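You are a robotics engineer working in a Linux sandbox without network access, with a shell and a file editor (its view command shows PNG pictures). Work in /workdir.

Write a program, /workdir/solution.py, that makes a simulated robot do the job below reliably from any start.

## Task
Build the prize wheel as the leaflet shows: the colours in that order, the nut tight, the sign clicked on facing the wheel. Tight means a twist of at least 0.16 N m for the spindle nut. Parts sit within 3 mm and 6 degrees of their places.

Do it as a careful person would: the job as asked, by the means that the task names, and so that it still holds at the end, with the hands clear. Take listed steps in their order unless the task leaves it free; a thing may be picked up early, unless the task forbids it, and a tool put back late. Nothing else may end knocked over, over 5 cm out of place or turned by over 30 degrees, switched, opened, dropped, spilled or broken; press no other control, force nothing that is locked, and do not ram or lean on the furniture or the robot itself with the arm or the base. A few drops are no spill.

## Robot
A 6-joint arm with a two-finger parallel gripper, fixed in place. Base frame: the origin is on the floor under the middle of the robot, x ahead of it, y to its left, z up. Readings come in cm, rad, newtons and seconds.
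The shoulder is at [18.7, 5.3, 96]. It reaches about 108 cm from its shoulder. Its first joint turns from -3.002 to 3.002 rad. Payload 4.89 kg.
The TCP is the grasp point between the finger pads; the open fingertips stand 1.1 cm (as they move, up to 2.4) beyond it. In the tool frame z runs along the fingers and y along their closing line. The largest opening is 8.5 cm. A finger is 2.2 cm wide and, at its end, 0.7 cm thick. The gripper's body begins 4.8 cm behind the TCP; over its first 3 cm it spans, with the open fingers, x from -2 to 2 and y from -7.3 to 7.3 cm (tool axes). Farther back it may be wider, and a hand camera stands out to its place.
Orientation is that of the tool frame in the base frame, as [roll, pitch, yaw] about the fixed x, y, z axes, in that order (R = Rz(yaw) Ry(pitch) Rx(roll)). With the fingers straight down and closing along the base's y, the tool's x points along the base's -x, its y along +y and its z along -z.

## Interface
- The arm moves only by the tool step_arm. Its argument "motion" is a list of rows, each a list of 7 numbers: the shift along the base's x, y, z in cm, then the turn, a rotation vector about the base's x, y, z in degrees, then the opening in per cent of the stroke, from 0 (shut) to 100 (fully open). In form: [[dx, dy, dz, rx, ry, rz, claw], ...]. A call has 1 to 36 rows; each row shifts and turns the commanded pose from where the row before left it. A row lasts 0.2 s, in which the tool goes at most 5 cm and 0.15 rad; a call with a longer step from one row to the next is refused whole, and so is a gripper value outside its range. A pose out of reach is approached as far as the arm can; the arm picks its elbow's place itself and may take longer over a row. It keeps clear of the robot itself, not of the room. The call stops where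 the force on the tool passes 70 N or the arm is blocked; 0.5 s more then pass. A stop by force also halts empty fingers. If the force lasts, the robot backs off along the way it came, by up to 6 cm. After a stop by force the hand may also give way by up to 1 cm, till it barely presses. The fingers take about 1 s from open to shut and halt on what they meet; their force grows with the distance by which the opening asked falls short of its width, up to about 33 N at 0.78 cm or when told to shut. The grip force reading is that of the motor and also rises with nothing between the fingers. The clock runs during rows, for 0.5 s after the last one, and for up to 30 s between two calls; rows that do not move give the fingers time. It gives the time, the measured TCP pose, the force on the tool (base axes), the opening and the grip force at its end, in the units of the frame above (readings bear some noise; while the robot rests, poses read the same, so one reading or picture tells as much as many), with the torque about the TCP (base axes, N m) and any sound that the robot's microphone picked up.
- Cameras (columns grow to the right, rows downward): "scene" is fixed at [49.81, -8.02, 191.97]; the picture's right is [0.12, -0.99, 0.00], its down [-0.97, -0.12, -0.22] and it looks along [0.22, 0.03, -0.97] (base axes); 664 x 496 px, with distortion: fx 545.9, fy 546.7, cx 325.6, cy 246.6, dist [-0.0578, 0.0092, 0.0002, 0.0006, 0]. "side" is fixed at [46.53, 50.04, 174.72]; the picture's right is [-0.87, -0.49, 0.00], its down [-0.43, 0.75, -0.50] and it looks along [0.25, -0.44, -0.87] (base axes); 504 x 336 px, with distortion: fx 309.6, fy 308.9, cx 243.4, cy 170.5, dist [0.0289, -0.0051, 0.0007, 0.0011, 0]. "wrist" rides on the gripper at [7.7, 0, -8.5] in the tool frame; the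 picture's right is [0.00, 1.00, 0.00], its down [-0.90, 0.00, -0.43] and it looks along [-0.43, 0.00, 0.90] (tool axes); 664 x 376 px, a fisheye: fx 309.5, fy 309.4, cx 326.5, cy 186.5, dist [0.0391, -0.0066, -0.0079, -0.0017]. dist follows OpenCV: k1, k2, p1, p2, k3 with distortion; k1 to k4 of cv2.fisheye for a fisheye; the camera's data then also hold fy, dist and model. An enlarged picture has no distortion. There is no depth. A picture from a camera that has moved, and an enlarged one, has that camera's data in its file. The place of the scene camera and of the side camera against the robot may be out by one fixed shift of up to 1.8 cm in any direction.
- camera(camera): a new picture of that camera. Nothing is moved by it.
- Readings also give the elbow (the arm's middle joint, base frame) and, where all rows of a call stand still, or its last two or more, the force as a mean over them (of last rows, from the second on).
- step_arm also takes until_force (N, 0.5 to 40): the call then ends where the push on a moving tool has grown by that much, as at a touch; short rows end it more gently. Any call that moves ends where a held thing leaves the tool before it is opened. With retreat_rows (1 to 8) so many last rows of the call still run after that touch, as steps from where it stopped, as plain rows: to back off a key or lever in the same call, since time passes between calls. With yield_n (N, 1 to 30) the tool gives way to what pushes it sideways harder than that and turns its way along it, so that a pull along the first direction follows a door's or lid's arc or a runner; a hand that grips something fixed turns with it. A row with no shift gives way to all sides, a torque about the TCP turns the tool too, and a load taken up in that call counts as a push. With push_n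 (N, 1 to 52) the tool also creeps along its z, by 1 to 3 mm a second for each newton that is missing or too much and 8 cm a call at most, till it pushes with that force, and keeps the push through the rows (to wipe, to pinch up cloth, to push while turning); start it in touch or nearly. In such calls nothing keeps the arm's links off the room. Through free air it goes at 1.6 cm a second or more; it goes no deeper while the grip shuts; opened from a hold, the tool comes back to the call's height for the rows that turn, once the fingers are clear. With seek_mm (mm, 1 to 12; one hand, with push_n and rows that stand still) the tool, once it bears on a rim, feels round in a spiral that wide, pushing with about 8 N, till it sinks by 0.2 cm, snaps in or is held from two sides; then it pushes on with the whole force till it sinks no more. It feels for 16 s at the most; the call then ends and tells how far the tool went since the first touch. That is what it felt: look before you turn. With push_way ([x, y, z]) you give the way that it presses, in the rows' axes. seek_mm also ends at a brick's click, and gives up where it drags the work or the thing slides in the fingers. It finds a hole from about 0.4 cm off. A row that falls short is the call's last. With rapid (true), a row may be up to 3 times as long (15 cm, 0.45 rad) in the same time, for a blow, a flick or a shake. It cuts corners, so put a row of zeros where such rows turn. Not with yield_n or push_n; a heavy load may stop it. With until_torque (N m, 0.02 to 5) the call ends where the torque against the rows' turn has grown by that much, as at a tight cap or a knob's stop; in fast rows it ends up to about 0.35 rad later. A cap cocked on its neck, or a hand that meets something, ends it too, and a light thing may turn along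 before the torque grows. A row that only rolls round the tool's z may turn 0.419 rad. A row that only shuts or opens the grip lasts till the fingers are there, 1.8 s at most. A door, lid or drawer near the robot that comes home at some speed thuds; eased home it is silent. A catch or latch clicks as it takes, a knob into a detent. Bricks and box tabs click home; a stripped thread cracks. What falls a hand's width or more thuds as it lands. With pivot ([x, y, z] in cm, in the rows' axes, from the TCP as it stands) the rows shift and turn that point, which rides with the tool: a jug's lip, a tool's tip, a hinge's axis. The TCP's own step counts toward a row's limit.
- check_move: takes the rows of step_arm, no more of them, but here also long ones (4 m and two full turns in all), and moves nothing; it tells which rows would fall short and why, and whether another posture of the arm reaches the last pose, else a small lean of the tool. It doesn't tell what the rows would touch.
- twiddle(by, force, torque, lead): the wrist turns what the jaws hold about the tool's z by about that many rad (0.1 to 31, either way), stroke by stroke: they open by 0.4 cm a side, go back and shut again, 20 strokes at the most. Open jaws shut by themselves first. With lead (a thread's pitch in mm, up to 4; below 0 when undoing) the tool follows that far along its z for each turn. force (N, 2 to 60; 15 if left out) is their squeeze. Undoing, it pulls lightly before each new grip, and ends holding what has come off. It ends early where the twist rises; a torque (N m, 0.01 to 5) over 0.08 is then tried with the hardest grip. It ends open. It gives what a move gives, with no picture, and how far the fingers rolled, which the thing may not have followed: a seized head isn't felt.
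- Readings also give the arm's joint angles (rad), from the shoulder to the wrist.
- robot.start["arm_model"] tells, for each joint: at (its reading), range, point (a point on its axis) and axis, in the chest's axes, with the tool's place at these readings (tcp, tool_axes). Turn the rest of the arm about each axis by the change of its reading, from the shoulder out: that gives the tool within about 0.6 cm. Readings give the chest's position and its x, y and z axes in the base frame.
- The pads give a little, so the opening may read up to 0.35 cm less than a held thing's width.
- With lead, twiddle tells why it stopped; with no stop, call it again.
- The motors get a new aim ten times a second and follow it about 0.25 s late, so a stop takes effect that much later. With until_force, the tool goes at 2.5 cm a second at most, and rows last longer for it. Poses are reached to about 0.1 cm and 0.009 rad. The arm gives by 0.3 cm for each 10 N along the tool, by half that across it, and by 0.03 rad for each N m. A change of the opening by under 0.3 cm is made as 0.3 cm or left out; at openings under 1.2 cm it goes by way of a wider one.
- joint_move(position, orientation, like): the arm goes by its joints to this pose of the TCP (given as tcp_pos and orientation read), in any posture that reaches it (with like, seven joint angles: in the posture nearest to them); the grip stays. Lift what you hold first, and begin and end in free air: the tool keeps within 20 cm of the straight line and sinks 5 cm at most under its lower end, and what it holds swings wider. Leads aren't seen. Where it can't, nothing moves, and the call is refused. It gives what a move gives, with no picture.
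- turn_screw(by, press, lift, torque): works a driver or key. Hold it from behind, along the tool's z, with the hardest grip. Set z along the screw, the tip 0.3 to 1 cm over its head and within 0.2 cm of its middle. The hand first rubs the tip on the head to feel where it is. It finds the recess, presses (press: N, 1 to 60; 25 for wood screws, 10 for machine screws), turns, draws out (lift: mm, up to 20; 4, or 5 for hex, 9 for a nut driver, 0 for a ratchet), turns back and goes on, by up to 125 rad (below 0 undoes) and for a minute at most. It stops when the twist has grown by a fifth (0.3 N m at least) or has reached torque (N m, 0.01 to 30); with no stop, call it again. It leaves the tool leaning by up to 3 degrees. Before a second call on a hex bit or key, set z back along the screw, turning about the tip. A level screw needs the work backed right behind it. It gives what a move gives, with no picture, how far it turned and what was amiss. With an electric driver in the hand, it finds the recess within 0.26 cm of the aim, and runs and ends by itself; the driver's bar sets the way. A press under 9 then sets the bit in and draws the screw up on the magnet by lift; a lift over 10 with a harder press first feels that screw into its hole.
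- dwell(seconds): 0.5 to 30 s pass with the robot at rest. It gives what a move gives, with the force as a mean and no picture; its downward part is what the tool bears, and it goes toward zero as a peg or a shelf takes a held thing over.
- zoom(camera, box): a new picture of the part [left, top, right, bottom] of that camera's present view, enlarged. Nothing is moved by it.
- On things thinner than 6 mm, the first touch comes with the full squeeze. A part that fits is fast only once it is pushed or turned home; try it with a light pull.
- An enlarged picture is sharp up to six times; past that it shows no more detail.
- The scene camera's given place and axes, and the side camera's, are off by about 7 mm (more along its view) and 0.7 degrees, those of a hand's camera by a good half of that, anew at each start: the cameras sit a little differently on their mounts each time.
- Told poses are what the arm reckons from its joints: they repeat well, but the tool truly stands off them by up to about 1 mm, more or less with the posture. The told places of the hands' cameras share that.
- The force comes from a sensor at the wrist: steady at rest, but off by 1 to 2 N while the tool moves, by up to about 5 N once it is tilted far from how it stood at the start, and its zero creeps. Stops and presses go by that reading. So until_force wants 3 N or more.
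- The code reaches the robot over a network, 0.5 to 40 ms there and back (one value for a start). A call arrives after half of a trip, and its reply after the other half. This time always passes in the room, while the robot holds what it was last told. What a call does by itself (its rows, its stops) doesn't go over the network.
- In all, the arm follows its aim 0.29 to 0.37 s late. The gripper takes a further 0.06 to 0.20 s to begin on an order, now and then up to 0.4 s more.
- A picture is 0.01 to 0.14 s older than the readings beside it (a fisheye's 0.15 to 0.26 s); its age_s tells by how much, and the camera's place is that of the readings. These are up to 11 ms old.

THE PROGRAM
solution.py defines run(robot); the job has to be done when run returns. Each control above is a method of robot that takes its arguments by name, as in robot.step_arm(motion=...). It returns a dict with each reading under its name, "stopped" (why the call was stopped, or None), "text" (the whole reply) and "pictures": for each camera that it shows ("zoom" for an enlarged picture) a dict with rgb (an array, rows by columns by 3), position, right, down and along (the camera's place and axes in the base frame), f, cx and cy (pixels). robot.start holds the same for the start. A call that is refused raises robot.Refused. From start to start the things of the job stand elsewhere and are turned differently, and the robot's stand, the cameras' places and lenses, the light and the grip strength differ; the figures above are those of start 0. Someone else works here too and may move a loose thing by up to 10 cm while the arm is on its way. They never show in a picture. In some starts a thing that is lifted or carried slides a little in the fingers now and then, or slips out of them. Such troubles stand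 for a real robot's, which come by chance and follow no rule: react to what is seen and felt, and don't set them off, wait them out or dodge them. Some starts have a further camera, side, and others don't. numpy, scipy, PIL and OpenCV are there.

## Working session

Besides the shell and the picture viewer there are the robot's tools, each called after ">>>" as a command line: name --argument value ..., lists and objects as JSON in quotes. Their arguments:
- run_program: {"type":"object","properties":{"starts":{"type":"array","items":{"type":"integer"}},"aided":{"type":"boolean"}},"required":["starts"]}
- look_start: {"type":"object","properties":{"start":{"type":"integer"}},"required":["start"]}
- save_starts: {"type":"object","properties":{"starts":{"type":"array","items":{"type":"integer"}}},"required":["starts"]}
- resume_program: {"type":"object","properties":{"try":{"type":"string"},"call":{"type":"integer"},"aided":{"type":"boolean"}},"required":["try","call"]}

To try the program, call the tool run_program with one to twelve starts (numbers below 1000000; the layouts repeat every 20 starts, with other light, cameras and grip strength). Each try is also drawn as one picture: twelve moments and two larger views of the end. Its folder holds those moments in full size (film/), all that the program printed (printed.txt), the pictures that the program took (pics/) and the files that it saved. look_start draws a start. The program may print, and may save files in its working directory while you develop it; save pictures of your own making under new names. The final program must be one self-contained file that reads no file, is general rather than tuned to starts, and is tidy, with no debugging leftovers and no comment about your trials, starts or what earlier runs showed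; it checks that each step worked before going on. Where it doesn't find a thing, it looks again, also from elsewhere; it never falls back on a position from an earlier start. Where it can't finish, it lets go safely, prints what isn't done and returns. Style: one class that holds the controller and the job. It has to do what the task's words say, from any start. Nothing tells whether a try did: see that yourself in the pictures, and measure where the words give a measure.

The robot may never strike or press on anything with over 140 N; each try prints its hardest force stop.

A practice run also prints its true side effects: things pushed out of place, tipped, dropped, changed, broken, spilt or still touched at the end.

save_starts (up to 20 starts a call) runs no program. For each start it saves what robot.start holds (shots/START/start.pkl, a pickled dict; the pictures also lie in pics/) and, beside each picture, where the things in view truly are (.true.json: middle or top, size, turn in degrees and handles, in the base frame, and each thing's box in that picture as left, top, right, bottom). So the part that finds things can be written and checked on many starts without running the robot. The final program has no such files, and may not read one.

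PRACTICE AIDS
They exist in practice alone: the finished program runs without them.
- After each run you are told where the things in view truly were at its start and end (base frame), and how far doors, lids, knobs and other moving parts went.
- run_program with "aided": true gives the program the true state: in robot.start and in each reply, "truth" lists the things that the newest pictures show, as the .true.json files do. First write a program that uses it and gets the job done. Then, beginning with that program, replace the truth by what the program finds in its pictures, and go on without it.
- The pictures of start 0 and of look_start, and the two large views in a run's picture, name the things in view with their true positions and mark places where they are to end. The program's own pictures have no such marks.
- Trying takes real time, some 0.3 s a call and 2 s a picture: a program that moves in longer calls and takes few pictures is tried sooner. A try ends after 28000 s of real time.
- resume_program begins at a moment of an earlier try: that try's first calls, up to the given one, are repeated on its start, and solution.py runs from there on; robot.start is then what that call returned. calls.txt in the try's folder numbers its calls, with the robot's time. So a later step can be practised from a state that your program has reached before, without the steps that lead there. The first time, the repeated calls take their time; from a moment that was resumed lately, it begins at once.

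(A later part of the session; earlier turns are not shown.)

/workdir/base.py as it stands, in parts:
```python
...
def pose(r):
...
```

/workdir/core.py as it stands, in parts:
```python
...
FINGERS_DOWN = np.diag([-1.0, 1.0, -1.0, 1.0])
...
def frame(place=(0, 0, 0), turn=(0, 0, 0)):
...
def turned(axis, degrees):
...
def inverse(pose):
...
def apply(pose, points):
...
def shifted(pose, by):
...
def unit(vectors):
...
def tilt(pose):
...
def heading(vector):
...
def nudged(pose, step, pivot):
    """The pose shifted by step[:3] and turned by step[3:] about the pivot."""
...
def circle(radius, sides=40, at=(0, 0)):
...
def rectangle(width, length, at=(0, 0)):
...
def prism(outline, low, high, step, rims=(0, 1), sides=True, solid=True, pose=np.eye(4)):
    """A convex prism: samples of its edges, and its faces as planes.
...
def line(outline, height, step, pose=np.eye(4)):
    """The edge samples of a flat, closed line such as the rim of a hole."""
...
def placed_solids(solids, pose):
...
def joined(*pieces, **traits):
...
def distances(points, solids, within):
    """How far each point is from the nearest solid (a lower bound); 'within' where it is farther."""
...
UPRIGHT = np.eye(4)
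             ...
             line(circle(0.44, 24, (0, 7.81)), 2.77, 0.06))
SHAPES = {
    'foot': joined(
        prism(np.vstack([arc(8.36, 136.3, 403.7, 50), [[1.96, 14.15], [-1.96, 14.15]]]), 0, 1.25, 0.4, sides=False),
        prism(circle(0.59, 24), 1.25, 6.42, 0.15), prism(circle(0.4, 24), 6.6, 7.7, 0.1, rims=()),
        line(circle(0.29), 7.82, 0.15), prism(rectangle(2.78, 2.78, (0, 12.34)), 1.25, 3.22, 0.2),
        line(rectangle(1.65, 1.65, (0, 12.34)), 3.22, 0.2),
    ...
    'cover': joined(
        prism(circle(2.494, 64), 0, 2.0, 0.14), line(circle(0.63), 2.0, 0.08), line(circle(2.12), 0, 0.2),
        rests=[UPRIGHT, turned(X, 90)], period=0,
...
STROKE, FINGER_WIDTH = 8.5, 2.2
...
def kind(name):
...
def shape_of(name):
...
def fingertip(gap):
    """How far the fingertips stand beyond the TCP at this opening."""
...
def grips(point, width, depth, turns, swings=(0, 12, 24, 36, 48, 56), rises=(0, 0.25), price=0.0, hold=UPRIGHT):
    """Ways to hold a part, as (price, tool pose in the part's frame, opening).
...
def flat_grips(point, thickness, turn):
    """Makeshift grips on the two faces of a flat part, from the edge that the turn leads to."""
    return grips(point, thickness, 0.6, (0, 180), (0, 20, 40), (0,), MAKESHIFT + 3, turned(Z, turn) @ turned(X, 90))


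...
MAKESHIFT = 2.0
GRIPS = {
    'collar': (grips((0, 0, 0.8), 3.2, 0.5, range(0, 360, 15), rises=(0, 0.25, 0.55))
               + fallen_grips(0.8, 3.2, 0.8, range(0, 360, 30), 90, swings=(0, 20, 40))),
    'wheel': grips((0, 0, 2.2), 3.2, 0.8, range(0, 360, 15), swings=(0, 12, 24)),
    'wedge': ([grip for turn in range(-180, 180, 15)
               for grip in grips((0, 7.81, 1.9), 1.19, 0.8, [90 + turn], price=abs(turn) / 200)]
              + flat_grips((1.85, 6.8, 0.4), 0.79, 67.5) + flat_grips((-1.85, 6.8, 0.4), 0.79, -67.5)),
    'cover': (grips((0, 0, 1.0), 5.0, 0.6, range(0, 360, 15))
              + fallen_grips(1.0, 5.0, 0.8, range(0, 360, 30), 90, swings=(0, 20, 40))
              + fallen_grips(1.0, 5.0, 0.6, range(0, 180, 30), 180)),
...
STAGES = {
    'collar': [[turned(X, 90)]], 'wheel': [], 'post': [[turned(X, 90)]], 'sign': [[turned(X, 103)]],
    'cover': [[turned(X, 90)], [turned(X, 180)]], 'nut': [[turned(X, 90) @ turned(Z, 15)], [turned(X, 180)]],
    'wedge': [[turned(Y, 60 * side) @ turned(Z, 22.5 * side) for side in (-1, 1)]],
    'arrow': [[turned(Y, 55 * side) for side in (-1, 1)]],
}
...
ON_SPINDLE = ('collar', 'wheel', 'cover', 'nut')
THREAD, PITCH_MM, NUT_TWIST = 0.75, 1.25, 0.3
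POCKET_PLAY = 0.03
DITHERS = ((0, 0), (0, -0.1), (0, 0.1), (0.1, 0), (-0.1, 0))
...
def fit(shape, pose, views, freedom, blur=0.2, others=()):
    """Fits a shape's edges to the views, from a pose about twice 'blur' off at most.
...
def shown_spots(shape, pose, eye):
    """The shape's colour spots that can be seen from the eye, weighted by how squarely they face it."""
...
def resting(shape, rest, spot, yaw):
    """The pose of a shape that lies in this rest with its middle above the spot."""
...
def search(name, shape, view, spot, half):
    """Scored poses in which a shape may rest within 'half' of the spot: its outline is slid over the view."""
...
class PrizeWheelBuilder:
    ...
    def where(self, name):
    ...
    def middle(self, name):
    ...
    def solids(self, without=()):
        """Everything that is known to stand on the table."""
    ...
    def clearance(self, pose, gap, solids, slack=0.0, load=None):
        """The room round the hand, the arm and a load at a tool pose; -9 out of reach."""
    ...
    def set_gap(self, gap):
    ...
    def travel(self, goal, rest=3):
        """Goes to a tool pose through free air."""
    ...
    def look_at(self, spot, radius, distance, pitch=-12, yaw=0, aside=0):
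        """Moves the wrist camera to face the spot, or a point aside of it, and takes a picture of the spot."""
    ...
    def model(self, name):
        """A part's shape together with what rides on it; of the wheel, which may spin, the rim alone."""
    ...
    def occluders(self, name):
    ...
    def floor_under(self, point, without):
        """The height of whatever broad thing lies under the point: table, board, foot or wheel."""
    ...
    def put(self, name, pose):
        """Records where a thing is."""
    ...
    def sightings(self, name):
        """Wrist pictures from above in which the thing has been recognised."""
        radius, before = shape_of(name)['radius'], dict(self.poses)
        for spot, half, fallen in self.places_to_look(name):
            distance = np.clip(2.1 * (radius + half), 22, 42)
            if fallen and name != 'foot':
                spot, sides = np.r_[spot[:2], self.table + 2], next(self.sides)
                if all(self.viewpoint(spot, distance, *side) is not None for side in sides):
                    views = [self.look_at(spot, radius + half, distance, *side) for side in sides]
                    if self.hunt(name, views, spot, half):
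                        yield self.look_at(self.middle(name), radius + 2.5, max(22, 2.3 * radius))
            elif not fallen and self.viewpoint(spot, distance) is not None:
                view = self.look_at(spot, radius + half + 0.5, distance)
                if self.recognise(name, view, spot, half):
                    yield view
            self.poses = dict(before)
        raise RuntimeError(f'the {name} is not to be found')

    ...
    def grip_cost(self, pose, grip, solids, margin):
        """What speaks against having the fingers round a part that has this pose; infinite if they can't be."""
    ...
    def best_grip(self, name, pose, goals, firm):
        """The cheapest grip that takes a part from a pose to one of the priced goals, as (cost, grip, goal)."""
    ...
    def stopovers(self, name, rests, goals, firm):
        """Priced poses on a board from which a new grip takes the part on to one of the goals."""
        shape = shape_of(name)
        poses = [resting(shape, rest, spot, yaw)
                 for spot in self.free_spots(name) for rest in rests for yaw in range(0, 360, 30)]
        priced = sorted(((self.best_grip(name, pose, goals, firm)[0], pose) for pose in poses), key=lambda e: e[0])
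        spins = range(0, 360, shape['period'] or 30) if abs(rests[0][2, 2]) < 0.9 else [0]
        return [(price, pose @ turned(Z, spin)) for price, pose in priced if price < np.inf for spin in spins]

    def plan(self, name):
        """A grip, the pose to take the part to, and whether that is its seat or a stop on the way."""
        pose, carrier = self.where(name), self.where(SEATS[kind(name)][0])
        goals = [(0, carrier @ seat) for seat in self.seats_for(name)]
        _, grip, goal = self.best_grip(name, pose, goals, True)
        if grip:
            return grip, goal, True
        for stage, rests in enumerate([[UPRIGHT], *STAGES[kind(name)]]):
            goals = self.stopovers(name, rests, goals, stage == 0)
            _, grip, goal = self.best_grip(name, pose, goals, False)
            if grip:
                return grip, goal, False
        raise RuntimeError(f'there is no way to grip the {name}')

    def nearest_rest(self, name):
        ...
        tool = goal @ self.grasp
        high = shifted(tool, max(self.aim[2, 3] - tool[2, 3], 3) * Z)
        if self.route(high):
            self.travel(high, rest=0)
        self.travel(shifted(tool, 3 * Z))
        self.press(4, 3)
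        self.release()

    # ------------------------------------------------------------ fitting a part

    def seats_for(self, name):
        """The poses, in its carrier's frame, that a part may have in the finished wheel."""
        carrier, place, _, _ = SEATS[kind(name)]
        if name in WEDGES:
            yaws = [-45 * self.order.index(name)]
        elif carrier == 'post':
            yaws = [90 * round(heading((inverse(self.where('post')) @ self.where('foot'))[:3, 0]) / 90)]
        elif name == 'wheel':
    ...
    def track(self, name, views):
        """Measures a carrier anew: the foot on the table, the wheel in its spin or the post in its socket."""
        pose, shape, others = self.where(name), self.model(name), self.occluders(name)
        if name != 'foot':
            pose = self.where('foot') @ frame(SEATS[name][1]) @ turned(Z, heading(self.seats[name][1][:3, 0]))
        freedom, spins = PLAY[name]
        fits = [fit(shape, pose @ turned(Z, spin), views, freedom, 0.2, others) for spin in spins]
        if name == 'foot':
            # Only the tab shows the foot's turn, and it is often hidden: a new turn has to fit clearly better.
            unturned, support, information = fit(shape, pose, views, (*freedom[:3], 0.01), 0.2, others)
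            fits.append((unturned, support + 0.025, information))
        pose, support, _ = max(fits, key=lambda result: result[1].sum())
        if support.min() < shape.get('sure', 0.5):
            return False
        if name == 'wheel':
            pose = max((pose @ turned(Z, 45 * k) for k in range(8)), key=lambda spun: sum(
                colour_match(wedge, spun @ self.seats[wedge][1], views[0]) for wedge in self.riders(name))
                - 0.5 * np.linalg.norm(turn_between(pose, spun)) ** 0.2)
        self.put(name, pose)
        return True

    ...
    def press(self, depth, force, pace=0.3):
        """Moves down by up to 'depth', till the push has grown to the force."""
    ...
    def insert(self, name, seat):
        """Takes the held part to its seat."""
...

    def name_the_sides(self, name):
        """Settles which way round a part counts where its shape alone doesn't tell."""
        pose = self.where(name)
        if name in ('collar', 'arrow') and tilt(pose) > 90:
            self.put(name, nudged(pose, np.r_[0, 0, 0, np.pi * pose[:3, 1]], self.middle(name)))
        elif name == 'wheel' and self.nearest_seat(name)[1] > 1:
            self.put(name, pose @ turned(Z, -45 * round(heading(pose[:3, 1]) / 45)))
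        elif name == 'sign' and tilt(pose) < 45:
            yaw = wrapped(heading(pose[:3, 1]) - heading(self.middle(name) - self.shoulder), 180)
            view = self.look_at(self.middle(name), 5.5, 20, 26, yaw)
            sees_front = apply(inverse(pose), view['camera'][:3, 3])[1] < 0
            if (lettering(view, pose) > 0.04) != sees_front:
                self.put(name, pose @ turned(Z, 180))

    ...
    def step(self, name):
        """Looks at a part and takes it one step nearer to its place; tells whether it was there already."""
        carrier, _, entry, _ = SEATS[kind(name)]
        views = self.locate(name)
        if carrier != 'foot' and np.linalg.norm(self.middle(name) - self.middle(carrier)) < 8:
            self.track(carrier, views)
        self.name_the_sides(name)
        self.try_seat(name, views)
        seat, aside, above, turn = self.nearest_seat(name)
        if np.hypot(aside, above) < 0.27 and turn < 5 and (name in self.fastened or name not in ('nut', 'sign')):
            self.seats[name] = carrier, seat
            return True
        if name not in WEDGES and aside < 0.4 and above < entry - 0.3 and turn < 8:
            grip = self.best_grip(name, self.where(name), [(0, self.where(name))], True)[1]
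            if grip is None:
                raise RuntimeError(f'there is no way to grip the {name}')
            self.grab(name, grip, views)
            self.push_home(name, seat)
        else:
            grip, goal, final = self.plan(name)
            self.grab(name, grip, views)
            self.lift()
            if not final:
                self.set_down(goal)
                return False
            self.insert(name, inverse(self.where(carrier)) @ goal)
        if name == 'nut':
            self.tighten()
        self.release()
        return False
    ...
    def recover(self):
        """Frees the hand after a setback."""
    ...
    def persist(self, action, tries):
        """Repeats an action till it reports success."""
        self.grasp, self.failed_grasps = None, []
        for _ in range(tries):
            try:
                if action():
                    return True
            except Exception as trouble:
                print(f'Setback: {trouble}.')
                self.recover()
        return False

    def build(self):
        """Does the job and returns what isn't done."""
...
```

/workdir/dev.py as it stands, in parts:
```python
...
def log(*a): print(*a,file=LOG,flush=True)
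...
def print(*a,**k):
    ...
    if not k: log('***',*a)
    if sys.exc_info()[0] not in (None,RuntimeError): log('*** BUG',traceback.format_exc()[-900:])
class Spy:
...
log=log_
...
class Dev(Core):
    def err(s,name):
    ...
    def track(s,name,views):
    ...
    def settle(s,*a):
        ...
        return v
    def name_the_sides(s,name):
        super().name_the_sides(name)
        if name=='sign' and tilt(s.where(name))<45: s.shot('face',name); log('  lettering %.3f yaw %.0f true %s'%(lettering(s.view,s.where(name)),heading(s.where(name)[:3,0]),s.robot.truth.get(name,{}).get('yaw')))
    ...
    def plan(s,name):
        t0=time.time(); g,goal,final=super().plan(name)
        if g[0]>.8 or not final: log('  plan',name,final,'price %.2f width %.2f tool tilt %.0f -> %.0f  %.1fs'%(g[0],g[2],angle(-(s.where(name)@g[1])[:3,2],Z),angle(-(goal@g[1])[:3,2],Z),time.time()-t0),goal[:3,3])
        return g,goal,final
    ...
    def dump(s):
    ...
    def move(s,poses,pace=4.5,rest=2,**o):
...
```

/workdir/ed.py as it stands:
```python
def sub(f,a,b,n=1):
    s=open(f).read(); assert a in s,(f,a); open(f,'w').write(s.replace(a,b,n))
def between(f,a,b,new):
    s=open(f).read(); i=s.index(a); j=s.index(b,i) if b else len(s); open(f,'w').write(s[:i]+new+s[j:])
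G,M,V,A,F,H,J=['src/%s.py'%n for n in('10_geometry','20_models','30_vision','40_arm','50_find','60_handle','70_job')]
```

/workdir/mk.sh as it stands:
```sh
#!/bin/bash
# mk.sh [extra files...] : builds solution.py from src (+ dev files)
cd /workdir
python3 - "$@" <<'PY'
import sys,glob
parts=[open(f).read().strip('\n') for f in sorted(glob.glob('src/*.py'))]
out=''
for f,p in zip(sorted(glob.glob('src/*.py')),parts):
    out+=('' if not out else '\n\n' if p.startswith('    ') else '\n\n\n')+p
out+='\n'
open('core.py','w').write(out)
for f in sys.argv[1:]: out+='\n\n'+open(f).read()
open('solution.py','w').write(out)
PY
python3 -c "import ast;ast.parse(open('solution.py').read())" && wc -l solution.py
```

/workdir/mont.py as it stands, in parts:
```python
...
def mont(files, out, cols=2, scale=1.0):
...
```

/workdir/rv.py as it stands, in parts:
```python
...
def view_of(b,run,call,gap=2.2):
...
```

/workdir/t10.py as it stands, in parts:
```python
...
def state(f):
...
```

View /workdir/v/m.jpg

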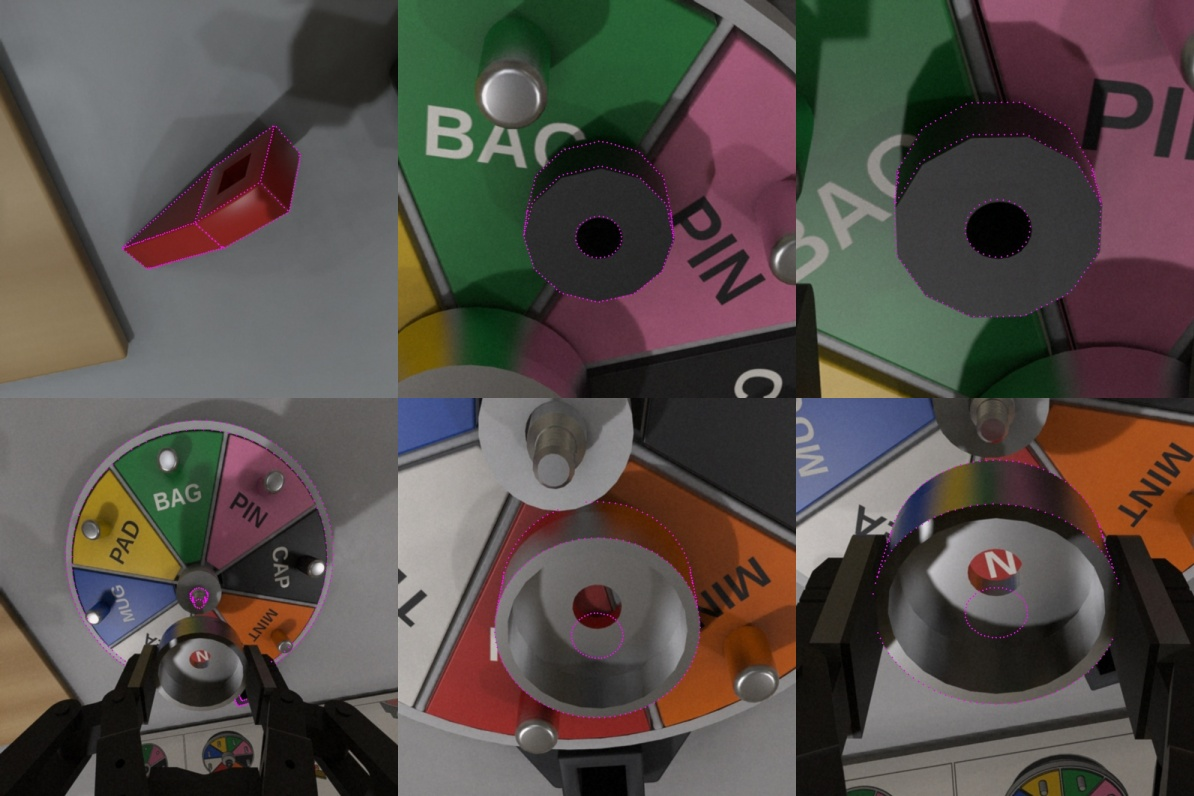

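```bash
cd /workdir && grep -n "cover" runs/040_start55/log.txt | tail -3 | cut -c1-120; sed -n '/^#515/,$p' runs/040_start55/log.txt | grep "step until\|plan\|located" | cut -c1-110 | tail -22; cat > t32.py <<'E'
from t10 import *
import glob
b=state('runs/040_start51/state473.pkl'); name='arrow'; p=b.where(name); print(p,b.middle(name),apply(p,SHAPES[name]['hull'])[:,2].min(),b.table); sol=b.solids([name])
for g in GRIPS[name]:
    t=p@g[1]
    if t[2,2]<-.4 and g[0]>=2: print('%.1f'%g[0],t[:3,3],t[:3,2],'%.2f %.2f'%(b.clearance(t,g[2],sol),b.clearance(t,g[2]+1.4,sol)),b.grip_cost(p,g,sol,1.4))
goals=[(0,b.where('post')@s) for s in b.seats_for(name)]
for stage,rests in enumerate([[UPRIGHT],*STAGES[name]]):
    goals=b.stopovers(name,rests,goals,stage==0); print(stage,len(goals),b.best_grip(name,p,goals,False)[0])
E
ls runs/040_start51/state47*; python3 t32.py
```

```text
176:#465 step cover t=1133
177:  #469 located cover 0.96 [66.7 -0.4 80.4] err [ 0.   -0.01 -0.  ] tilt 0.1/0 aside 0.03 above 0.06 turn 0.1
178:  seat cover [0.96 0.97] before [0.03 0.06 0.14] after [0.04 0.04 0.07]
   #527 step until_force=6 p [61.46  1.64 82.76] f [-0.2 -0.3  1. ] gap 4.11 | stopped in row 10: force
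  #539 located nut 0.90 [61.5  1.7 79.9] err [ 0.01  0.06 -0.05] tilt 3.4/0 
   #543 step until_force=6 p [61.5   1.63 82.76] f [0.  0.2 1.9] gap 4.11 | stopped in row 9: force
  #555 located nut 0.90 [61.5  1.7 79.9] err [-0.01  0.05 -0.01] tilt 3.3/0 
   #559 step until_force=6 p [61.44  1.68 82.71] f [-0.4  0.5  1.2] gap 4.11 | stopped in row 10: force
  #571 located nut 0.98 [61.5  1.7 79.9] err [-0.02  0.05 -0.  ] tilt 0.0/0 
   #575 step until_force=6 p [61.51  1.69 82.63] f [ 0.7 -0.1  1.7] gap 4.16 | stopped in row 9: force
  #587 located nut 0.91 [61.5  1.5 79.9] err [ 0.06 -0.03 -0.05] tilt 2.3/0 
   #591 step until_force=6 p [61.39  1.52 82.71] f [-0.8  0.7  1.6] gap 4.11 | stopped in row 9: force
  #603 located nut 0.89 [61.5  1.5 79.8] err [ 0.06 -0.03 -0.09] tilt 3.5/0 
   #607 step until_force=6 p [61.43  1.47 82.69] f [-0.9  0.9  1.3] gap 4.11 | stopped in row 10: force
  #619 located nut 0.94 [61.4  1.5 79.9] err [ 0.02 -0.04 -0.02] tilt 1.6/0 
   #623 step until_force=6 p [61.4   1.46 82.73] f [-0.3  0.   1.2] gap 4.11 | stopped in row 10: force
  #635 located nut 0.90 [61.4  1.5 79.8] err [ 0.03  0.01 -0.05] tilt 2.3/0 
   #639 step until_force=6 p [61.39  1.46 82.67] f [-0.7  0.7  1.4] gap 4.11 | stopped in row 9: force
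  #651 located nut 0.90 [61.5  1.5 79.9] err [ 0.06 -0.   -0.04] tilt 3.5/0 
   #655 step until_force=6 p [61.28  1.51 82.52] f [-0.6  0.9  1.4] gap 4.11 | stopped in row 10: force
  #667 located nut 0.89 [61.5  1.5 79.9] err [ 0.05 -0.01 -0.03] tilt 3.1/0 
   #671 step until_force=6 p [61.44  1.5  82.71] f [-0.6  0.   1.7] gap 4.11 | stopped in row 10: force
  #683 located nut 0.98 [61.4  1.5 79.9] err [-0.   -0.02  0.04] tilt 0.2/0 
  plan nut False price 2.48 width 2.71 tool tilt 12 -> 12  4.6s [50.69 34.97 75.84]
   #687 step until_force=6 p [61.46  2.08 82.51] f [-1.6  0.4  0.9] gap 4.11 | stopped in row 9: force
runs/040_start51/state473.pkl
[[ -0.14  -0.46   0.88  79.05]
 [  0.27   0.83   0.48 -18.74]
 [ -0.95   0.3    0.01  76.55]
 [  0.     0.     0.     1.  ]] [ 80.47 -20.09  75.96] 75.00345864425002 75.00440605267052
5.0 [ 79.82 -18.93  78.28] [-0.14  0.27 -0.95] 0.64 0.68 0.4539931655019674
6.6 [ 80.47 -20.09  78.01] [-0.41  0.74 -0.54] -9.00 -9.00 inf
5.8 [ 79.51 -18.35  78.73] [ 0.03 -0.03 -1.  ] 1.27 1.31 0.08348852902653547
5.8 [ 80.21 -19.62  78.27] [-0.29  0.54 -0.79] 0.68 0.71 0.9476268471616806
6.6 [ 79.22 -17.84  78.82] [ 0.19 -0.33 -0.92] -0.60 -0.60 inf
5.0 [ 79.82 -18.93  78.28] [-0.14  0.27 -0.95] 0.64 0.68 0.7714506963701665
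6.6 [ 79.22 -17.84  78.82] [ 0.19 -0.33 -0.92] -0.60 -0.60 inf
5.8 [ 80.21 -19.62  78.27] [-0.29  0.54 -0.79] 0.68 0.71 1.3050687537931482
5.8 [ 79.51 -18.35  78.73] [ 0.03 -0.03 -1.  ] 1.27 1.31 0.37264372236697146
6.6 [ 80.47 -20.09  78.01] [-0.41  0.74 -0.54] -9.00 -9.00 inf
0 24 inf
1 0 inf
```

```bash
cd /workdir && ls runs/040_start55/film | tail -4; ls runs/040_start55/d6[5-9]*; grep -h -o '"name": "hub cover", "centre": [^]]*][^}]*"tilt": [0-9]*' runs/040_start55/pics/*.true.json 2>/dev/null | sed 's/"size.*"yaw"//' | uniq -c | tail; python3 - <<'E'
from t10 import *
b=state('runs/040_start55/state483.pkl'); print(heading(b.where('red')[:3,0]),b.middle('green'),b.middle('pink'),b.where('foot')[:3,3])
b=state('runs/040_start55/state531.pkl'); g,goal,fin=b.plan('nut'); print(b.where('nut')@g[1])
for n in('green','pink'): print(apply(b.where(n),[0,7.81,2.77]))
E
```

```text
08_921s.png
09_1260s.png
10_1399s.png
11_1612s.png
runs/040_start55/d651_loc_nut.jpg
runs/040_start55/d654_refit_nut.jpg
runs/040_start55/d663_hunt_nut.jpg
runs/040_start55/d667_loc_nut.jpg
runs/040_start55/d670_refit_nut.jpg
runs/040_start55/d679_hunt_nut.jpg
runs/040_start55/d683_loc_nut.jpg
runs/040_start55/d686_refit_nut.jpg
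-87.01322934848186 [61.09 -0.73 79.72] [62.52  3.32 79.71] [66.67 -0.4  74.94]
[[-0.77  0.63 -0.01 61.47]
 [ 0.63  0.77  0.01  1.65]
 [ 0.01 -0.   -1.   81.93]
 [ 0.    0.    0.    1.  ]]
[58.9  -0.84 81.18]
[60.9   4.79 81.17]
```

```bash
cd /workdir && python3 - <<'E'
from rv import *
import mont
run='runs/040_start55'; b=state(run+'/state531.pkl'); ims=[]
for c in (533,535,681,678):
    try: ims.append(view_of(b,run,c,4.1)['image'].astype(np.uint8)[...,::-1])
    except Exception as e: print(c,e)
ims+=[cv2.imread(run+'/d670_refit_nut.jpg'),cv2.imread(run+'/d686_refit_nut.jpg')]
mont.mont(ims,'a.jpg',3,.6)
E
sed -n '526,531p' runs/040_start55/calls.txt
```

```text
678 678 is not in list
526 1254.8 s zoom
527 1257.5 s step_arm
528 1258.8 s step_arm
529 1259.7 s step_arm
530 1261.4 s step_arm
531 1263.1 s step_arm
```

View /workdir/a.jpg

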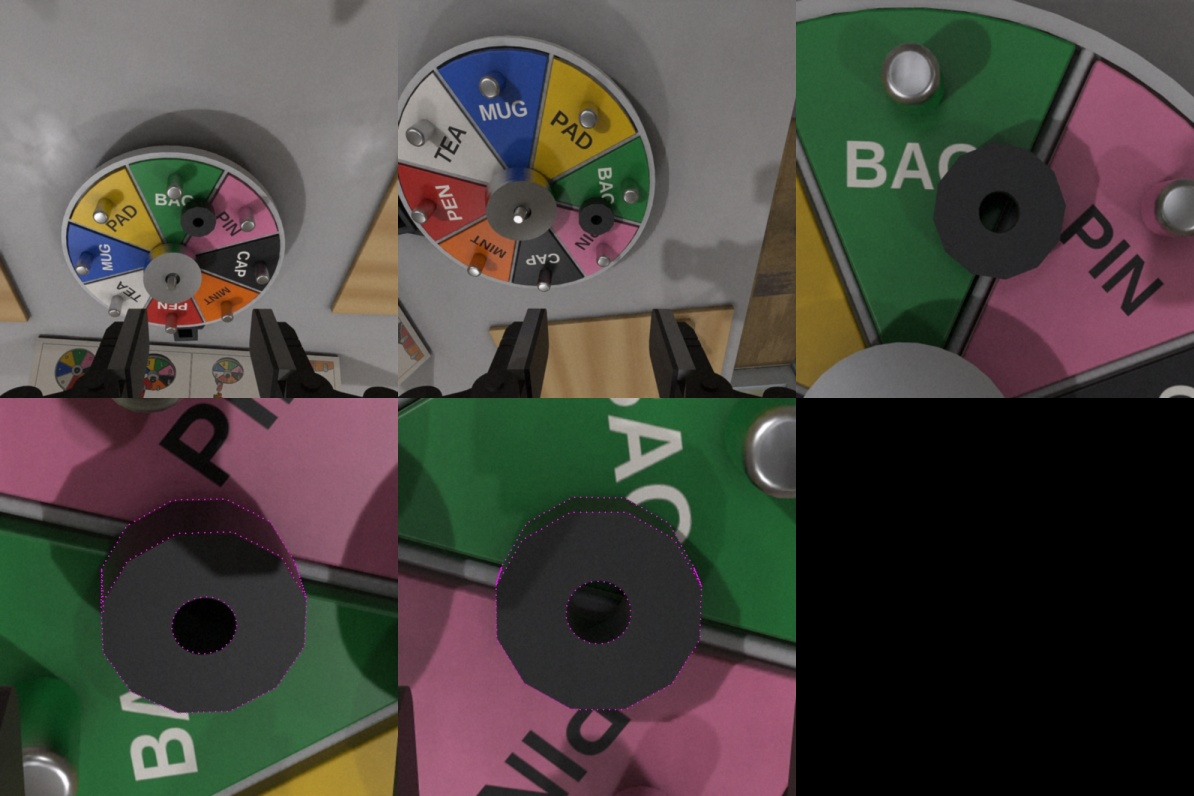

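```bash
cd /workdir && python3 - <<'E'
from rv import *
run='runs/040_start55'; b=state(run+'/state483.pkl')
for c in (485,501,517,533,549,677):
    vs=[view_of(b,run,k,4.1) for k in (c,c+2)]
    p,s,_=max((fit(SHAPES['cover'],shifted(b.where('cover'),h*Z),vs,(.3,.5,5,1),.2,b.occluders('cover')) for h in(0,.5)),key=lambda f:f[1].sum())
    w,s2,_=max((fit(b.model('wheel'),b.where('wheel')@turned(Z,a),vs,(.3,.3,3,6),.2,b.occluders('wheel')) for a in range(-12,13,4)),key=lambda f:f[1].sum())
    print(c,p[:3,3],'%.1f'%tilt(p),s,'wheel',w[:3,3],'%.1f %.1f'%(tilt(w),heading((inverse(b.where('wheel'))@w)[:3,0])),s2)
for f in (483,499,515):
    b=state(run+'/state%d.pkl'%f); b.poses['nut']=state(run+'/state%d.pkl'%(f+16)).poses['nut']; g,goal,fin=b.plan('nut'); t=b.where('nut')@g[1]; print(t[:3,3],t[:3,1],[ (n,round(b.clearance(t,4.11,placed_solids(shape_of(n)['solids'],b.where(n))),2)) for n in('cover','green','pink')])
E
```

```text
485 [66.67 -0.42 79.33] 0.2 [0.9  0.85] wheel [66.64 -0.43 77.78] 0.2 -8.9 [0.7  0.69]
501 [66.72 -0.43 79.38] 0.4 [0.87 0.89] wheel [66.71 -0.43 77.8 ] 0.3 -7.5 [0.74 0.74]
517 [66.7  -0.42 79.31] 0.5 [0.89 0.84] wheel [66.7  -0.39 77.73] 0.6 -5.4 [0.73 0.69]
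533 [67.07 -0.58 79.81] 16.6 [0.88 0.9 ] wheel [66.71 -0.39 77.76] 0.2 -5.2 [0.69 0.74]
549 [67.08 -0.59 79.83] 16.5 [0.95 0.91] wheel [66.72 -0.4  77.77] 0.2 -5.2 [0.74 0.72]
677 [67.05 -0.59 79.87] 17.0 [0.93 0.89] wheel [66.68 -0.38 77.8 ] 0.3 -3.5 [0.73 0.73]
[61.64  2.01 81.86] [0.69 0.73 0.02] [('cover', np.float64(1.68)), ('green', np.float64(0.29)), ('pink', np.float64(0.49))]
[61.6   1.86 81.92] [-0.67 -0.74  0.01] [('cover', np.float64(1.69)), ('green', np.float64(0.3)), ('pink', np.float64(0.5))]
[61.47  1.65 81.93] [ 0.63  0.77 -0.  ] [('cover', np.float64(1.77)), ('green', np.float64(0.13)), ('pink', np.float64(0.53))]
```

```bash
cd /workdir && cat > /tmp/e.py <<'E'
import sys; sys.path.insert(0,'/workdir')
from ed import *
sub(H,"""        priced = sorted(((self.best_grip(name, pose, goals, firm)[0], pose) for pose in poses), key=lambda e: e[0])
""","""        if 45 < tilt(rests[0]) < 80:
            return [(0, pose) for pose in poses]
        priced = sorted(((self.best_grip(name, pose, goals, firm)[0], pose) for pose in poses), key=lambda e: e[0])
""")
sub(H,'''"""Priced poses on a board from which a new grip takes the part on to one of the goals."""''','''"""Priced poses on a board from which a new grip takes the part on to one of the goals, or it topples."""''')
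between(H,"        fits = [fit(shape, pose @ turned(Z, spin)","        pose, support, _ = max(fits","""        fits = [fit(shape, pose @ turned(Z, spin), views, freedom, 0.2, others)
                for spin in spins if self.held not in ON_SPINDLE]
        if name == 'foot':
            # The foot's turn matters for the post alone and shows only at the socket: a new one has to fit better.
            unturned, support, information = fit(shape, pose, views, (*freedom[:3], 0.01), 0.2, others)
            fits.append((unturned, support + 0.025, information))
""")
sub(J,"""        else:
            grip, goal, final = self.plan(name)
""","""        else:
            if 'wheel' in self.seats and np.linalg.norm(self.middle(name) - self.middle('wheel')) < 15:
                self.track('wheel', [self.look_at(self.middle('wheel'), 12, 27)])
            grip, goal, final = self.plan(name)
""")
sub(J,"    def name_the_sides(self, name):","    def name_the_sides(self, name, views):")
sub(J,"self.name_the_sides(name)","self.name_the_sides(name, views)")
sub(J,"""        if name in ('collar', 'arrow') and tilt(pose) > 90:
            self.put(name, nudged(pose, np.r_[0, 0, 0, np.pi * pose[:3, 1]], self.middle(name)))
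""","""        flipped = nudged(pose, np.r_[0, 0, 0, np.pi * pose[:3, 1]], self.middle(name))
        if name in ('collar', 'arrow') and tilt(pose) > 90:
            self.put(name, flipped)
        elif name == 'cover' and abs(tilt(pose) - 90) > 45:
            self.put(name, max((pose, flipped), key=lambda side: fit(COVER_FACES, side, views, [0.02] * 4, 0.04)[1].min()))
""")
sub(M,"SHAPES = {","COVER_FACES = joined(prism(circle(2.494, 64), 0, 2.0, 1, rims=(), sides=False), line(circle(0.63), 2.0, 0.08),\n                     line(circle(2.12), 0, 0.2))\nSHAPES = {")
sub(M,"prism(circle(2.494, 64), 0, 2.0, 0.14), line(circle(0.63), 2.0, 0.08), line(circle(2.12), 0, 0.2),","COVER_FACES, prism(circle(2.494, 64), 0, 2.0, 0.14, solid=False),")
sub(F,"raise RuntimeError(f'the {name} is not to be found')","raise LookupError(f'the {name} is not to be found')")
between(J,"        for _ in range(tries):","    def build","""        while tries > 0:
            try:
                if action():
                    return True
            except Exception as trouble:
                print(f'Setback: {trouble}.')
                self.recover()
                tries -= 4 * isinstance(trouble, LookupError)
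            tries -= 1
        return False

""")
sub(J,'"""Repeats an action till it reports success."""','"""Repeats an action till it reports success; a search of the whole table in vain counts as five tries."""')
sub('dev.py',"def name_the_sides(s,name):\n        super().name_the_sides(name)","def name_the_sides(s,name,views):\n        t=tilt(s.where(name)); super().name_the_sides(name,views)\n        if name=='cover' and abs(t-tilt(s.where(name)))>1: log('*** cover flipped',s.err(name))")
sub('dev.py',"(None,RuntimeError)","(None,RuntimeError,LookupError)")
E
python3 /tmp/e.py; ./mk.sh dev.py; python3 t32.py | tail -2; cat > t33.py <<'E'
from rv import *
import re
out=[]
for run in sorted(glob.glob('runs/03[2-8]_start*')+glob.glob('runs/04*_start*')):
    if not os.path.exists(run+'/log.txt') or run[5:8] in('034','036','037'): continue
    sts=sorted(int(f[-7:-4]) for f in glob.glob(run+'/state???.pkl'))
    for l in open(run+'/log.txt'):
        m=re.search(r'#(\d+) located cover (\S+) \[([^\]]*)\] err \[([^\]]*)\] tilt (\S+)/(\d+)',l)
        if not m or np.linalg.norm(np.array(m[4].split(),float))>1 or 45<int(m[6])<135: continue
        n=int(m[1]); b=state(run+'/state%03d.pkl'%[s for s in sts if s<n][-1]); vs=[view_of(b,run,n-2),view_of(b,run,n)]
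        if np.linalg.norm(b.middle('cover')-np.array(m[3].split(),float))>1: b.poses['cover']=frame(np.array(m[3].split(),float)-Z)
        sc,p=b.settle('cover',b.where('cover'),vs); f=nudged(p,np.r_[0,0,0,np.pi*p[:3,1]],apply(p,SHAPES['cover']['middle']))
        if (tilt(p)>90)!=(int(m[6])>90): p,f=f,p
        out.append('%s %.2f/%.2f'%(m[6],*[fit(COVER_FACES,q,vs,[.02]*4,.04)[1].min() for q in(p,f)]))
print(', '.join(out))
E
python3 t33.py
```

```text
1735 solution.py
0 24 inf
1 48 inf
0 0.97/0.00, 0 0.87/0.01, 0 0.85/0.01, 0 0.90/0.06, 14 0.97/0.00, 0 0.80/0.00, 0 0.82/0.00, 0 0.82/0.02, 12 0.95/0.07, 0 0.72/0.01, 0 0.91/0.00, 0 0.87/0.00, 0 0.97/0.06, 0 0.89/0.06, 11 0.99/0.00, 0 0.84/0.01, 14 0.63/0.02, 169 0.45/0.27, 180 0.51/0.43, 0 0.85/0.08, 0 0.95/0.01, 0 1.00/0.00, 0 0.82/0.01, 12 0.86/0.00, 0 0.82/0.01, 14 0.94/0.03, 0 0.90/0.07, 0 0.98/0.03, 0 0.83/0.03, 0 0.95/0.00, 0 0.74/0.00, 0 0.85/0.01, 0 0.89/0.00, 0 0.95/0.00, 0 0.90/0.00, 12 0.92/0.00, 0 0.90/0.01, 17 0.91/0.00, 0 0.99/0.00, 0 0.83/0.02, 0 0.00/0.00, 0 0.00/0.00, 0 0.00/0.00, 0 0.95/0.03, 180 0.46/0.41, 180 0.52/0.51, 0 0.90/0.05, 0 0.97/0.00, 180 0.18/0.28, 180 0.45/0.27, 180 0.34/0.38, 0 0.82/0.00
```

```bash
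cd /workdir && cat > t34.py <<'E'
exec(open('t33.py').read().split("        out.append")[0].replace("45<int(m[6])<135","int(m[6])<135")+'''
        sh=lambda r,z: joined(prism(circle(.1),5,5.1,1,rims=(),sides=False),line(circle(r),z,.08))
        print(run[5:],n,'%.2f'%sc,'ring',np.array([fit(sh(r,0),p,vs,[.005]*4,.02)[1].min() for r in np.arange(1.9,2.35,.04)]))
        print('    hole',np.array([fit(sh(.63,z),p,vs,[.005]*4,.02)[1].min() for z in np.arange(0,2.1,.2)]))
''')
E
python3 t34.py
```

```text
035_start41 550 0.78 ring [0.31 0.33 0.28 0.25 0.17 0.24 0.43 0.74 0.55 0.2  0.06 0.01]
    hole [0.24 0.31 0.32 0.3  0.32 0.36 0.35 0.73 0.38 0.25 0.48]
035_start41 580 0.75 ring [0.27 0.25 0.25 0.27 0.29 0.32 0.56 0.79 0.51 0.1  0.05 0.05]
    hole [0.42 0.27 0.3  0.46 0.45 0.36 0.49 0.87 0.57 0.38 0.34]
040_start55 414 0.85 ring [0.27 0.28 0.27 0.28 0.31 0.33 0.55 0.81 0.56 0.12 0.06 0.06]
    hole [0.42 0.33 0.3  0.31 0.36 0.3  0.4  0.99 0.41 0.31 0.5 ]
040_start55 436 0.76 ring [0.27 0.27 0.27 0.28 0.34 0.36 0.56 0.82 0.56 0.15 0.04 0.04]
    hole [0.49 0.4  0.34 0.51 0.45 0.38 0.52 0.89 0.58 0.45 0.33]
040_start62 401 0.22 ring [0.17 0.16 0.13 0.13 0.14 0.15 0.21 0.25 0.23 0.22 0.19 0.16]
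    hole [0.25 0.24 0.19 0.19 0.21 0.26 0.22 0.21 0.19 0.19 0.18]
040_start62 416 0.70 ring [0.14 0.14 0.15 0.15 0.16 0.23 0.46 0.74 0.54 0.16 0.01 0.  ]
    hole [0.25 0.36 0.33 0.16 0.18 0.19 0.29 0.99 0.37 0.22 0.48]
040_start62 438 0.49 ring [0.06 0.14 0.18 0.21 0.25 0.31 0.36 0.31 0.23 0.24 0.25 0.26]
    hole [0.38 0.36 0.25 0.37 0.34 0.3  0.33 0.32 0.29 0.24 0.25]
```

```bash
cd /workdir && cat > /tmp/e.py <<'E'
import sys; sys.path.insert(0,'/workdir')
from ed import *
sub(M,"circle(2.12)","circle(2.18)")
sub(M,"(0, 20, 40), (0,), MAKESHIFT + 3","(0, 20, 40), (0, 0.7), MAKESHIFT + 3")
E
python3 /tmp/e.py; ./mk.sh dev.py; python3 t32.py | tail -1; python3 t33.py | tr ',' '\n' | grep "^ 1[68]" | tr '\n' ','
cat > mc.py <<'E'
from t10 import *
import glob,re,collections
rng=np.random.default_rng(int(sys.argv[1])); names=sys.argv[3:]; N=int(sys.argv[2])
from scipy.spatial import ConvexHull
def stable(name):
    sh=shape_of(name); H=ConvexHull(sh['hull']); com={'wedge':np.array([0,6.6,.6]),'sign':np.array([0,0,2.7]),'arrow':np.array([0,-1.1,.58]),'post':np.array([0,0,3.6])}.get(kind(name),sh['middle']); out=[]
    for tri,eq in zip(H.simplices,H.equations):
        P=sh['hull'][tri]; q=com-(eq[:3]@com+eq[3])*eq[:3]; w=np.linalg.lstsq(np.vstack([P.T,np.ones(3)]),np.r_[q,1],rcond=None)[0]
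        if w.min()>-1e-6: out.append(Rotation.align_vectors([-Z],[eq[:3]])[0].as_matrix())
    groups=collections.defaultdict(list)
    for R in out:
        T=np.eye(4); T[:3,:3]=R; groups[round(tilt(T)/8)].append(T)
    return list(groups.values())
runs=sorted(glob.glob('runs/038_start*')+glob.glob('runs/032_start3[2-9]'))
for name in names:
    G=stable(name); res=collections.defaultdict(list)
    for i in range(N):
        run=runs[rng.integers(len(runs))]; n=re.search(r'#(\d+) step '+name,open(run+'/log.txt').read())[1]; b=state(run+'/state%03d.pkl'%int(n)); sh=shape_of(name)
        g=G[i%len(G)]; rest=g[rng.integers(len(g))]; sol=b.solids([name])
        for _ in range(200):
            u=rng.random(); spot=b.middle(name)*u+b.where('foot')[:3,3]*(1-u)+np.r_[rng.normal(0,4,2),0]; spot[2]=b.floor_under(spot,[name])+.001
            p=resting(sh,rest,spot,rng.random()*360); E=apply(p,sh['edges'][:,:3])
            if distances(E,sol,1).min()>-.11: break
        b.poses[name]=p; b.name_the_sides(name,[]) if name in('collar','arrow') else None; t0=time.time()
        try: ok=1; b.plan(name)
        except RuntimeError: ok=0; pickle.dump(b.__dict__,open('/tmp/mc_%s_%s_%d.pkl'%(name,sys.argv[1],i),'wb')); print('  none',name,i,run[5:],'tilt %.0f'%tilt(p),b.middle(name),'foot d %.1f'%np.linalg.norm((b.middle(name)-b.where('foot')[:3,3])[:2]),'reach %.0f'%np.linalg.norm((b.middle(name)-b.shoulder)[:2]),flush=True)
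        res[round(tilt(rest))].append((ok,time.time()-t0))
    print(name,{k:'%d/%d %.0fs'%(sum(x[0] for x in v),len(v),max(x[1] for x in v)) for k,v in res.items()},flush=True)
E
export OMP_NUM_THREADS=1 OPENBLAS_NUM_THREADS=1; (timeout 550 python3 mc.py 0 24 arrow post blue collar > /tmp/o0 2>&1 & timeout 550 python3 mc.py 1 24 sign nut > /tmp/o1 2>&1; wait); cat /tmp/o0 /tmp/o1
```

```text
1735 solution.py
1 48 3.240172362680285
 169 0.73/0.27, 180 0.80/0.39, 180 0.83/0.41, 180 0.83/0.50, 180 0.73/0.24, 180 0.76/0.26, 180 0.28/0.44,  none arrow 12 038_start41 tilt 0 [70.   -9.35 75.5 ] foot d 11.8 reach 65
arrow {0: '7/8 0s', 90: '8/8 1s', 180: '8/8 0s'}
post {0: '8/8 0s', 90: '8/8 33s', 180: '8/8 47s'}
  none blue 0 032_start34 tilt 158 [ 56.82 -14.06  75.7 ] foot d 28.9 reach 53
  none blue 3 038_start47 tilt 118 [ 71.8  -41.    78.93] foot d 30.8 reach 78
  none blue 6 038_start44 tilt 161 [ 54.99 -14.23  75.68] foot d 15.4 reach 51
  none blue 7 038_start47 tilt 140 [ 50.77 -23.54  75.8 ] foot d 22.8 reach 51
  none blue 8 032_start39 tilt 131 [ 65.   -14.26  77.81] foot d 14.9 reach 61
  none blue 9 038_start41 tilt 118 [ 55.77 -20.47  78.79] foot d 22.3 reach 54
  none blue 12 038_start48 tilt 158 [ 52.22 -50.49  76.63] foot d 37.4 reach 68
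  none blue 14 032_start35 tilt 131 [70.91 -9.16 81.69] foot d 9.6 reach 66
  none blue 15 038_start48 tilt 118 [ 55.63 -54.53  78.93] foot d 39.8 reach 74
  none blue 18 032_start37 tilt 161 [ 52.76 -26.32  75.67] foot d 16.0 reach 54
  none blue 19 038_start44 tilt 140 [44.59 -5.79 75.81] foot d 18.9 reach 39
  none blue 21 032_start34 tilt 118 [ 64.3  -23.39  78.9 ] foot d 32.5 reach 63
blue {158: '0/2 0s', 140: '2/4 1s', 131: '2/4 1s', 118: '0/4 0s', 90: '4/4 1s', 0: '4/4 0s', 161: '0/2 0s'}
  none sign 0 032_start39 tilt 41 [92.89 25.68 77.99] foot d 35.1 reach 91
  none sign 20 038_start48 tilt 41 [76.29 -2.12 77.98] foot d 16.6 reach 70
sign {41: '3/5 8s', 0: '5/5 0s', 90: '5/5 8s', 180: '5/5 11s', 103: '4/4 8s'}
  none nut 11 038_start47 tilt 0 [64.57 -1.04 75.7 ] foot d 10.4 reach 59
nut {90: '8/8 13s', 180: '8/8 17s', 0: '7/8 154s'}
```

```bash
cd /workdir && cat > /tmp/e.py <<'E'
import sys; sys.path.insert(0,'/workdir')
from ed import *
sub(M,"""0.79, -67.5)),
""","""0.79, -67.5)
              + grips((0, 5.6, 0.4), 7.5, 0.3, (0, 180), price=MAKESHIFT + 4, hold=turned(Y, 180))),
""")
sub(M,"""    'wedge': [[turned(Y, 60 * side) @ turned(Z, 22.5 * side) for side in (-1, 1)]],
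""","""    'wedge': [[turned(Y, lean * side) @ turned(Z, 22.5 * side) for side in (-1, 1)] for lean in (60, 90)],
""")
sub(H,"""                return grip, goal, False
        raise RuntimeError(f'there is no way to grip the {name}')
""","""                break
        return grip, goal, False
""")
sub(H,'''"""A grip, the pose to take the part to, and whether that is its seat or a stop on the way."""''','''"""A grip or None, the pose to take the part to, and whether that is its seat or a stop on the way."""''')
sub(H,"""    # ------------------------------------------------------------ fitting a part
""",'''    def drag_clear(self, name):
        """Drags a part that the fingers can't get round into the open with their closed tips."""
        shape, pose, solids = shape_of(name), self.where(name), self.solids([name])
        outline, inward = apply(pose, shape['edges'][::4, :3]), unit(self.middle('foot') - self.middle(name))
        walls = [solid for solid in solids if solid[3][:, 2].max() > outline[:, 2].min() + 0.4]
        way = max(np.c_[circle(1, 16), np.zeros(16)], key=lambda way: 0.5 * way @ inward + sum(
            distances(outline + run * way, walls, 6).min() for run in (0.5, 1.5, DRAG)))
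        spots, weights = shown_spots(shape, pose, self.middle(name) + 50 * Z)
        tools = []
        for spot, lean, turn in itertools.product(spots[weights > 0.3], (0, 20, 40, 55), range(0, 360, 90)):
            tool = turned(np.cross(Z, way), lean) @ turned(Z, heading(way) + turn) @ FINGERS_DOWN
            corners = apply(tool, np.c_[rectangle(FINGER_WIDTH, 1.4), np.full(4, fingertip(0))])
            tools.append(shifted(tool, spot - corners[corners[:, 2] < corners[:, 2].min() + 0.05].mean(0)))
        rooms = [min(self.clearance(tool, 0, solids), 0.6) - tool[2, 2] / 3 for tool in tools]
        if not tools or self.clearance(tools[np.argmax(rooms)], 0, solids) < 0.1:
            raise RuntimeError(f'there is no way to grip the {name}')
        tool, self.unsure = tools[np.argmax(rooms)], True
        self.set_gap(0)
        self.travel(shifted(tool, 0.4 * Z - 4 * tool[:3, 2]))
        self.move([shifted(tool, 0.4 * Z)], pace=0.5, until_force=4)
        self.press(0.9, 3, 0.15)
        self.move([shifted(self.aim, DRAG * way)], pace=0.3, rest=0, push_n=4, push_way=[0, 0, -1])
        self.move([shifted(self.aim, 4 * Z)], pace=1)
        self.set_gap(STROKE / 2)
        self.put(name, shifted(pose, DRAG * way))

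    # ------------------------------------------------------------ fitting a part
''')
sub(M,"POCKET_PLAY = 0.03","POCKET_PLAY, DRAG = 0.03, 4.0")
sub(J,"""            grip, goal, final = self.plan(name)
""","""            grip, goal, final = self.plan(name)
            if grip is None:
                self.drag_clear(name)
                return False
""")
sub('dev.py',"        if g[0]>.8","        if g is None: log('*** no grip',name,'%.0fs'%(time.time()-t0))\n        elif g[0]>.8")
sub('mc.py',"try: ok=1; b.plan(name)","try: ok=1; assert b.plan(name)[0]")
sub('mc.py',"except RuntimeError","except AssertionError")
E
python3 /tmp/e.py; ./mk.sh dev.py; export OMP_NUM_THREADS=1 OPENBLAS_NUM_THREADS=1; (timeout 550 python3 mc.py 0 42 blue > /tmp/o0 2>&1 & timeout 550 python3 mc.py 1 24 cover collar > /tmp/o1 2>&1; wait); cat /tmp/o0 /tmp/o1
```

```text
1766 solution.py
  none blue 0 038_start48 tilt 158 [ 67.52 -29.29  75.73] foot d 12.3 reach 68
  none blue 6 038_start48 tilt 161 [ 56.93 -55.46  76.58] foot d 40.3 reach 75
  none blue 12 032_start39 tilt 158 [ 60.01 -13.02  75.74] foot d 18.7 reach 56
  none blue 18 032_start35 tilt 158 [ 62.68 -45.63  75.72] foot d 45.4 reach 73
  none blue 24 032_start34 tilt 161 [ 60.03 -20.11  76.65] foot d 31.6 reach 58
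  none blue 26 038_start44 tilt 131 [49.25 -3.64 77.81] foot d 13.9 reach 43
  none blue 30 038_start47 tilt 158 [ 66.42 -29.38  75.73] foot d 19.3 reach 67
```

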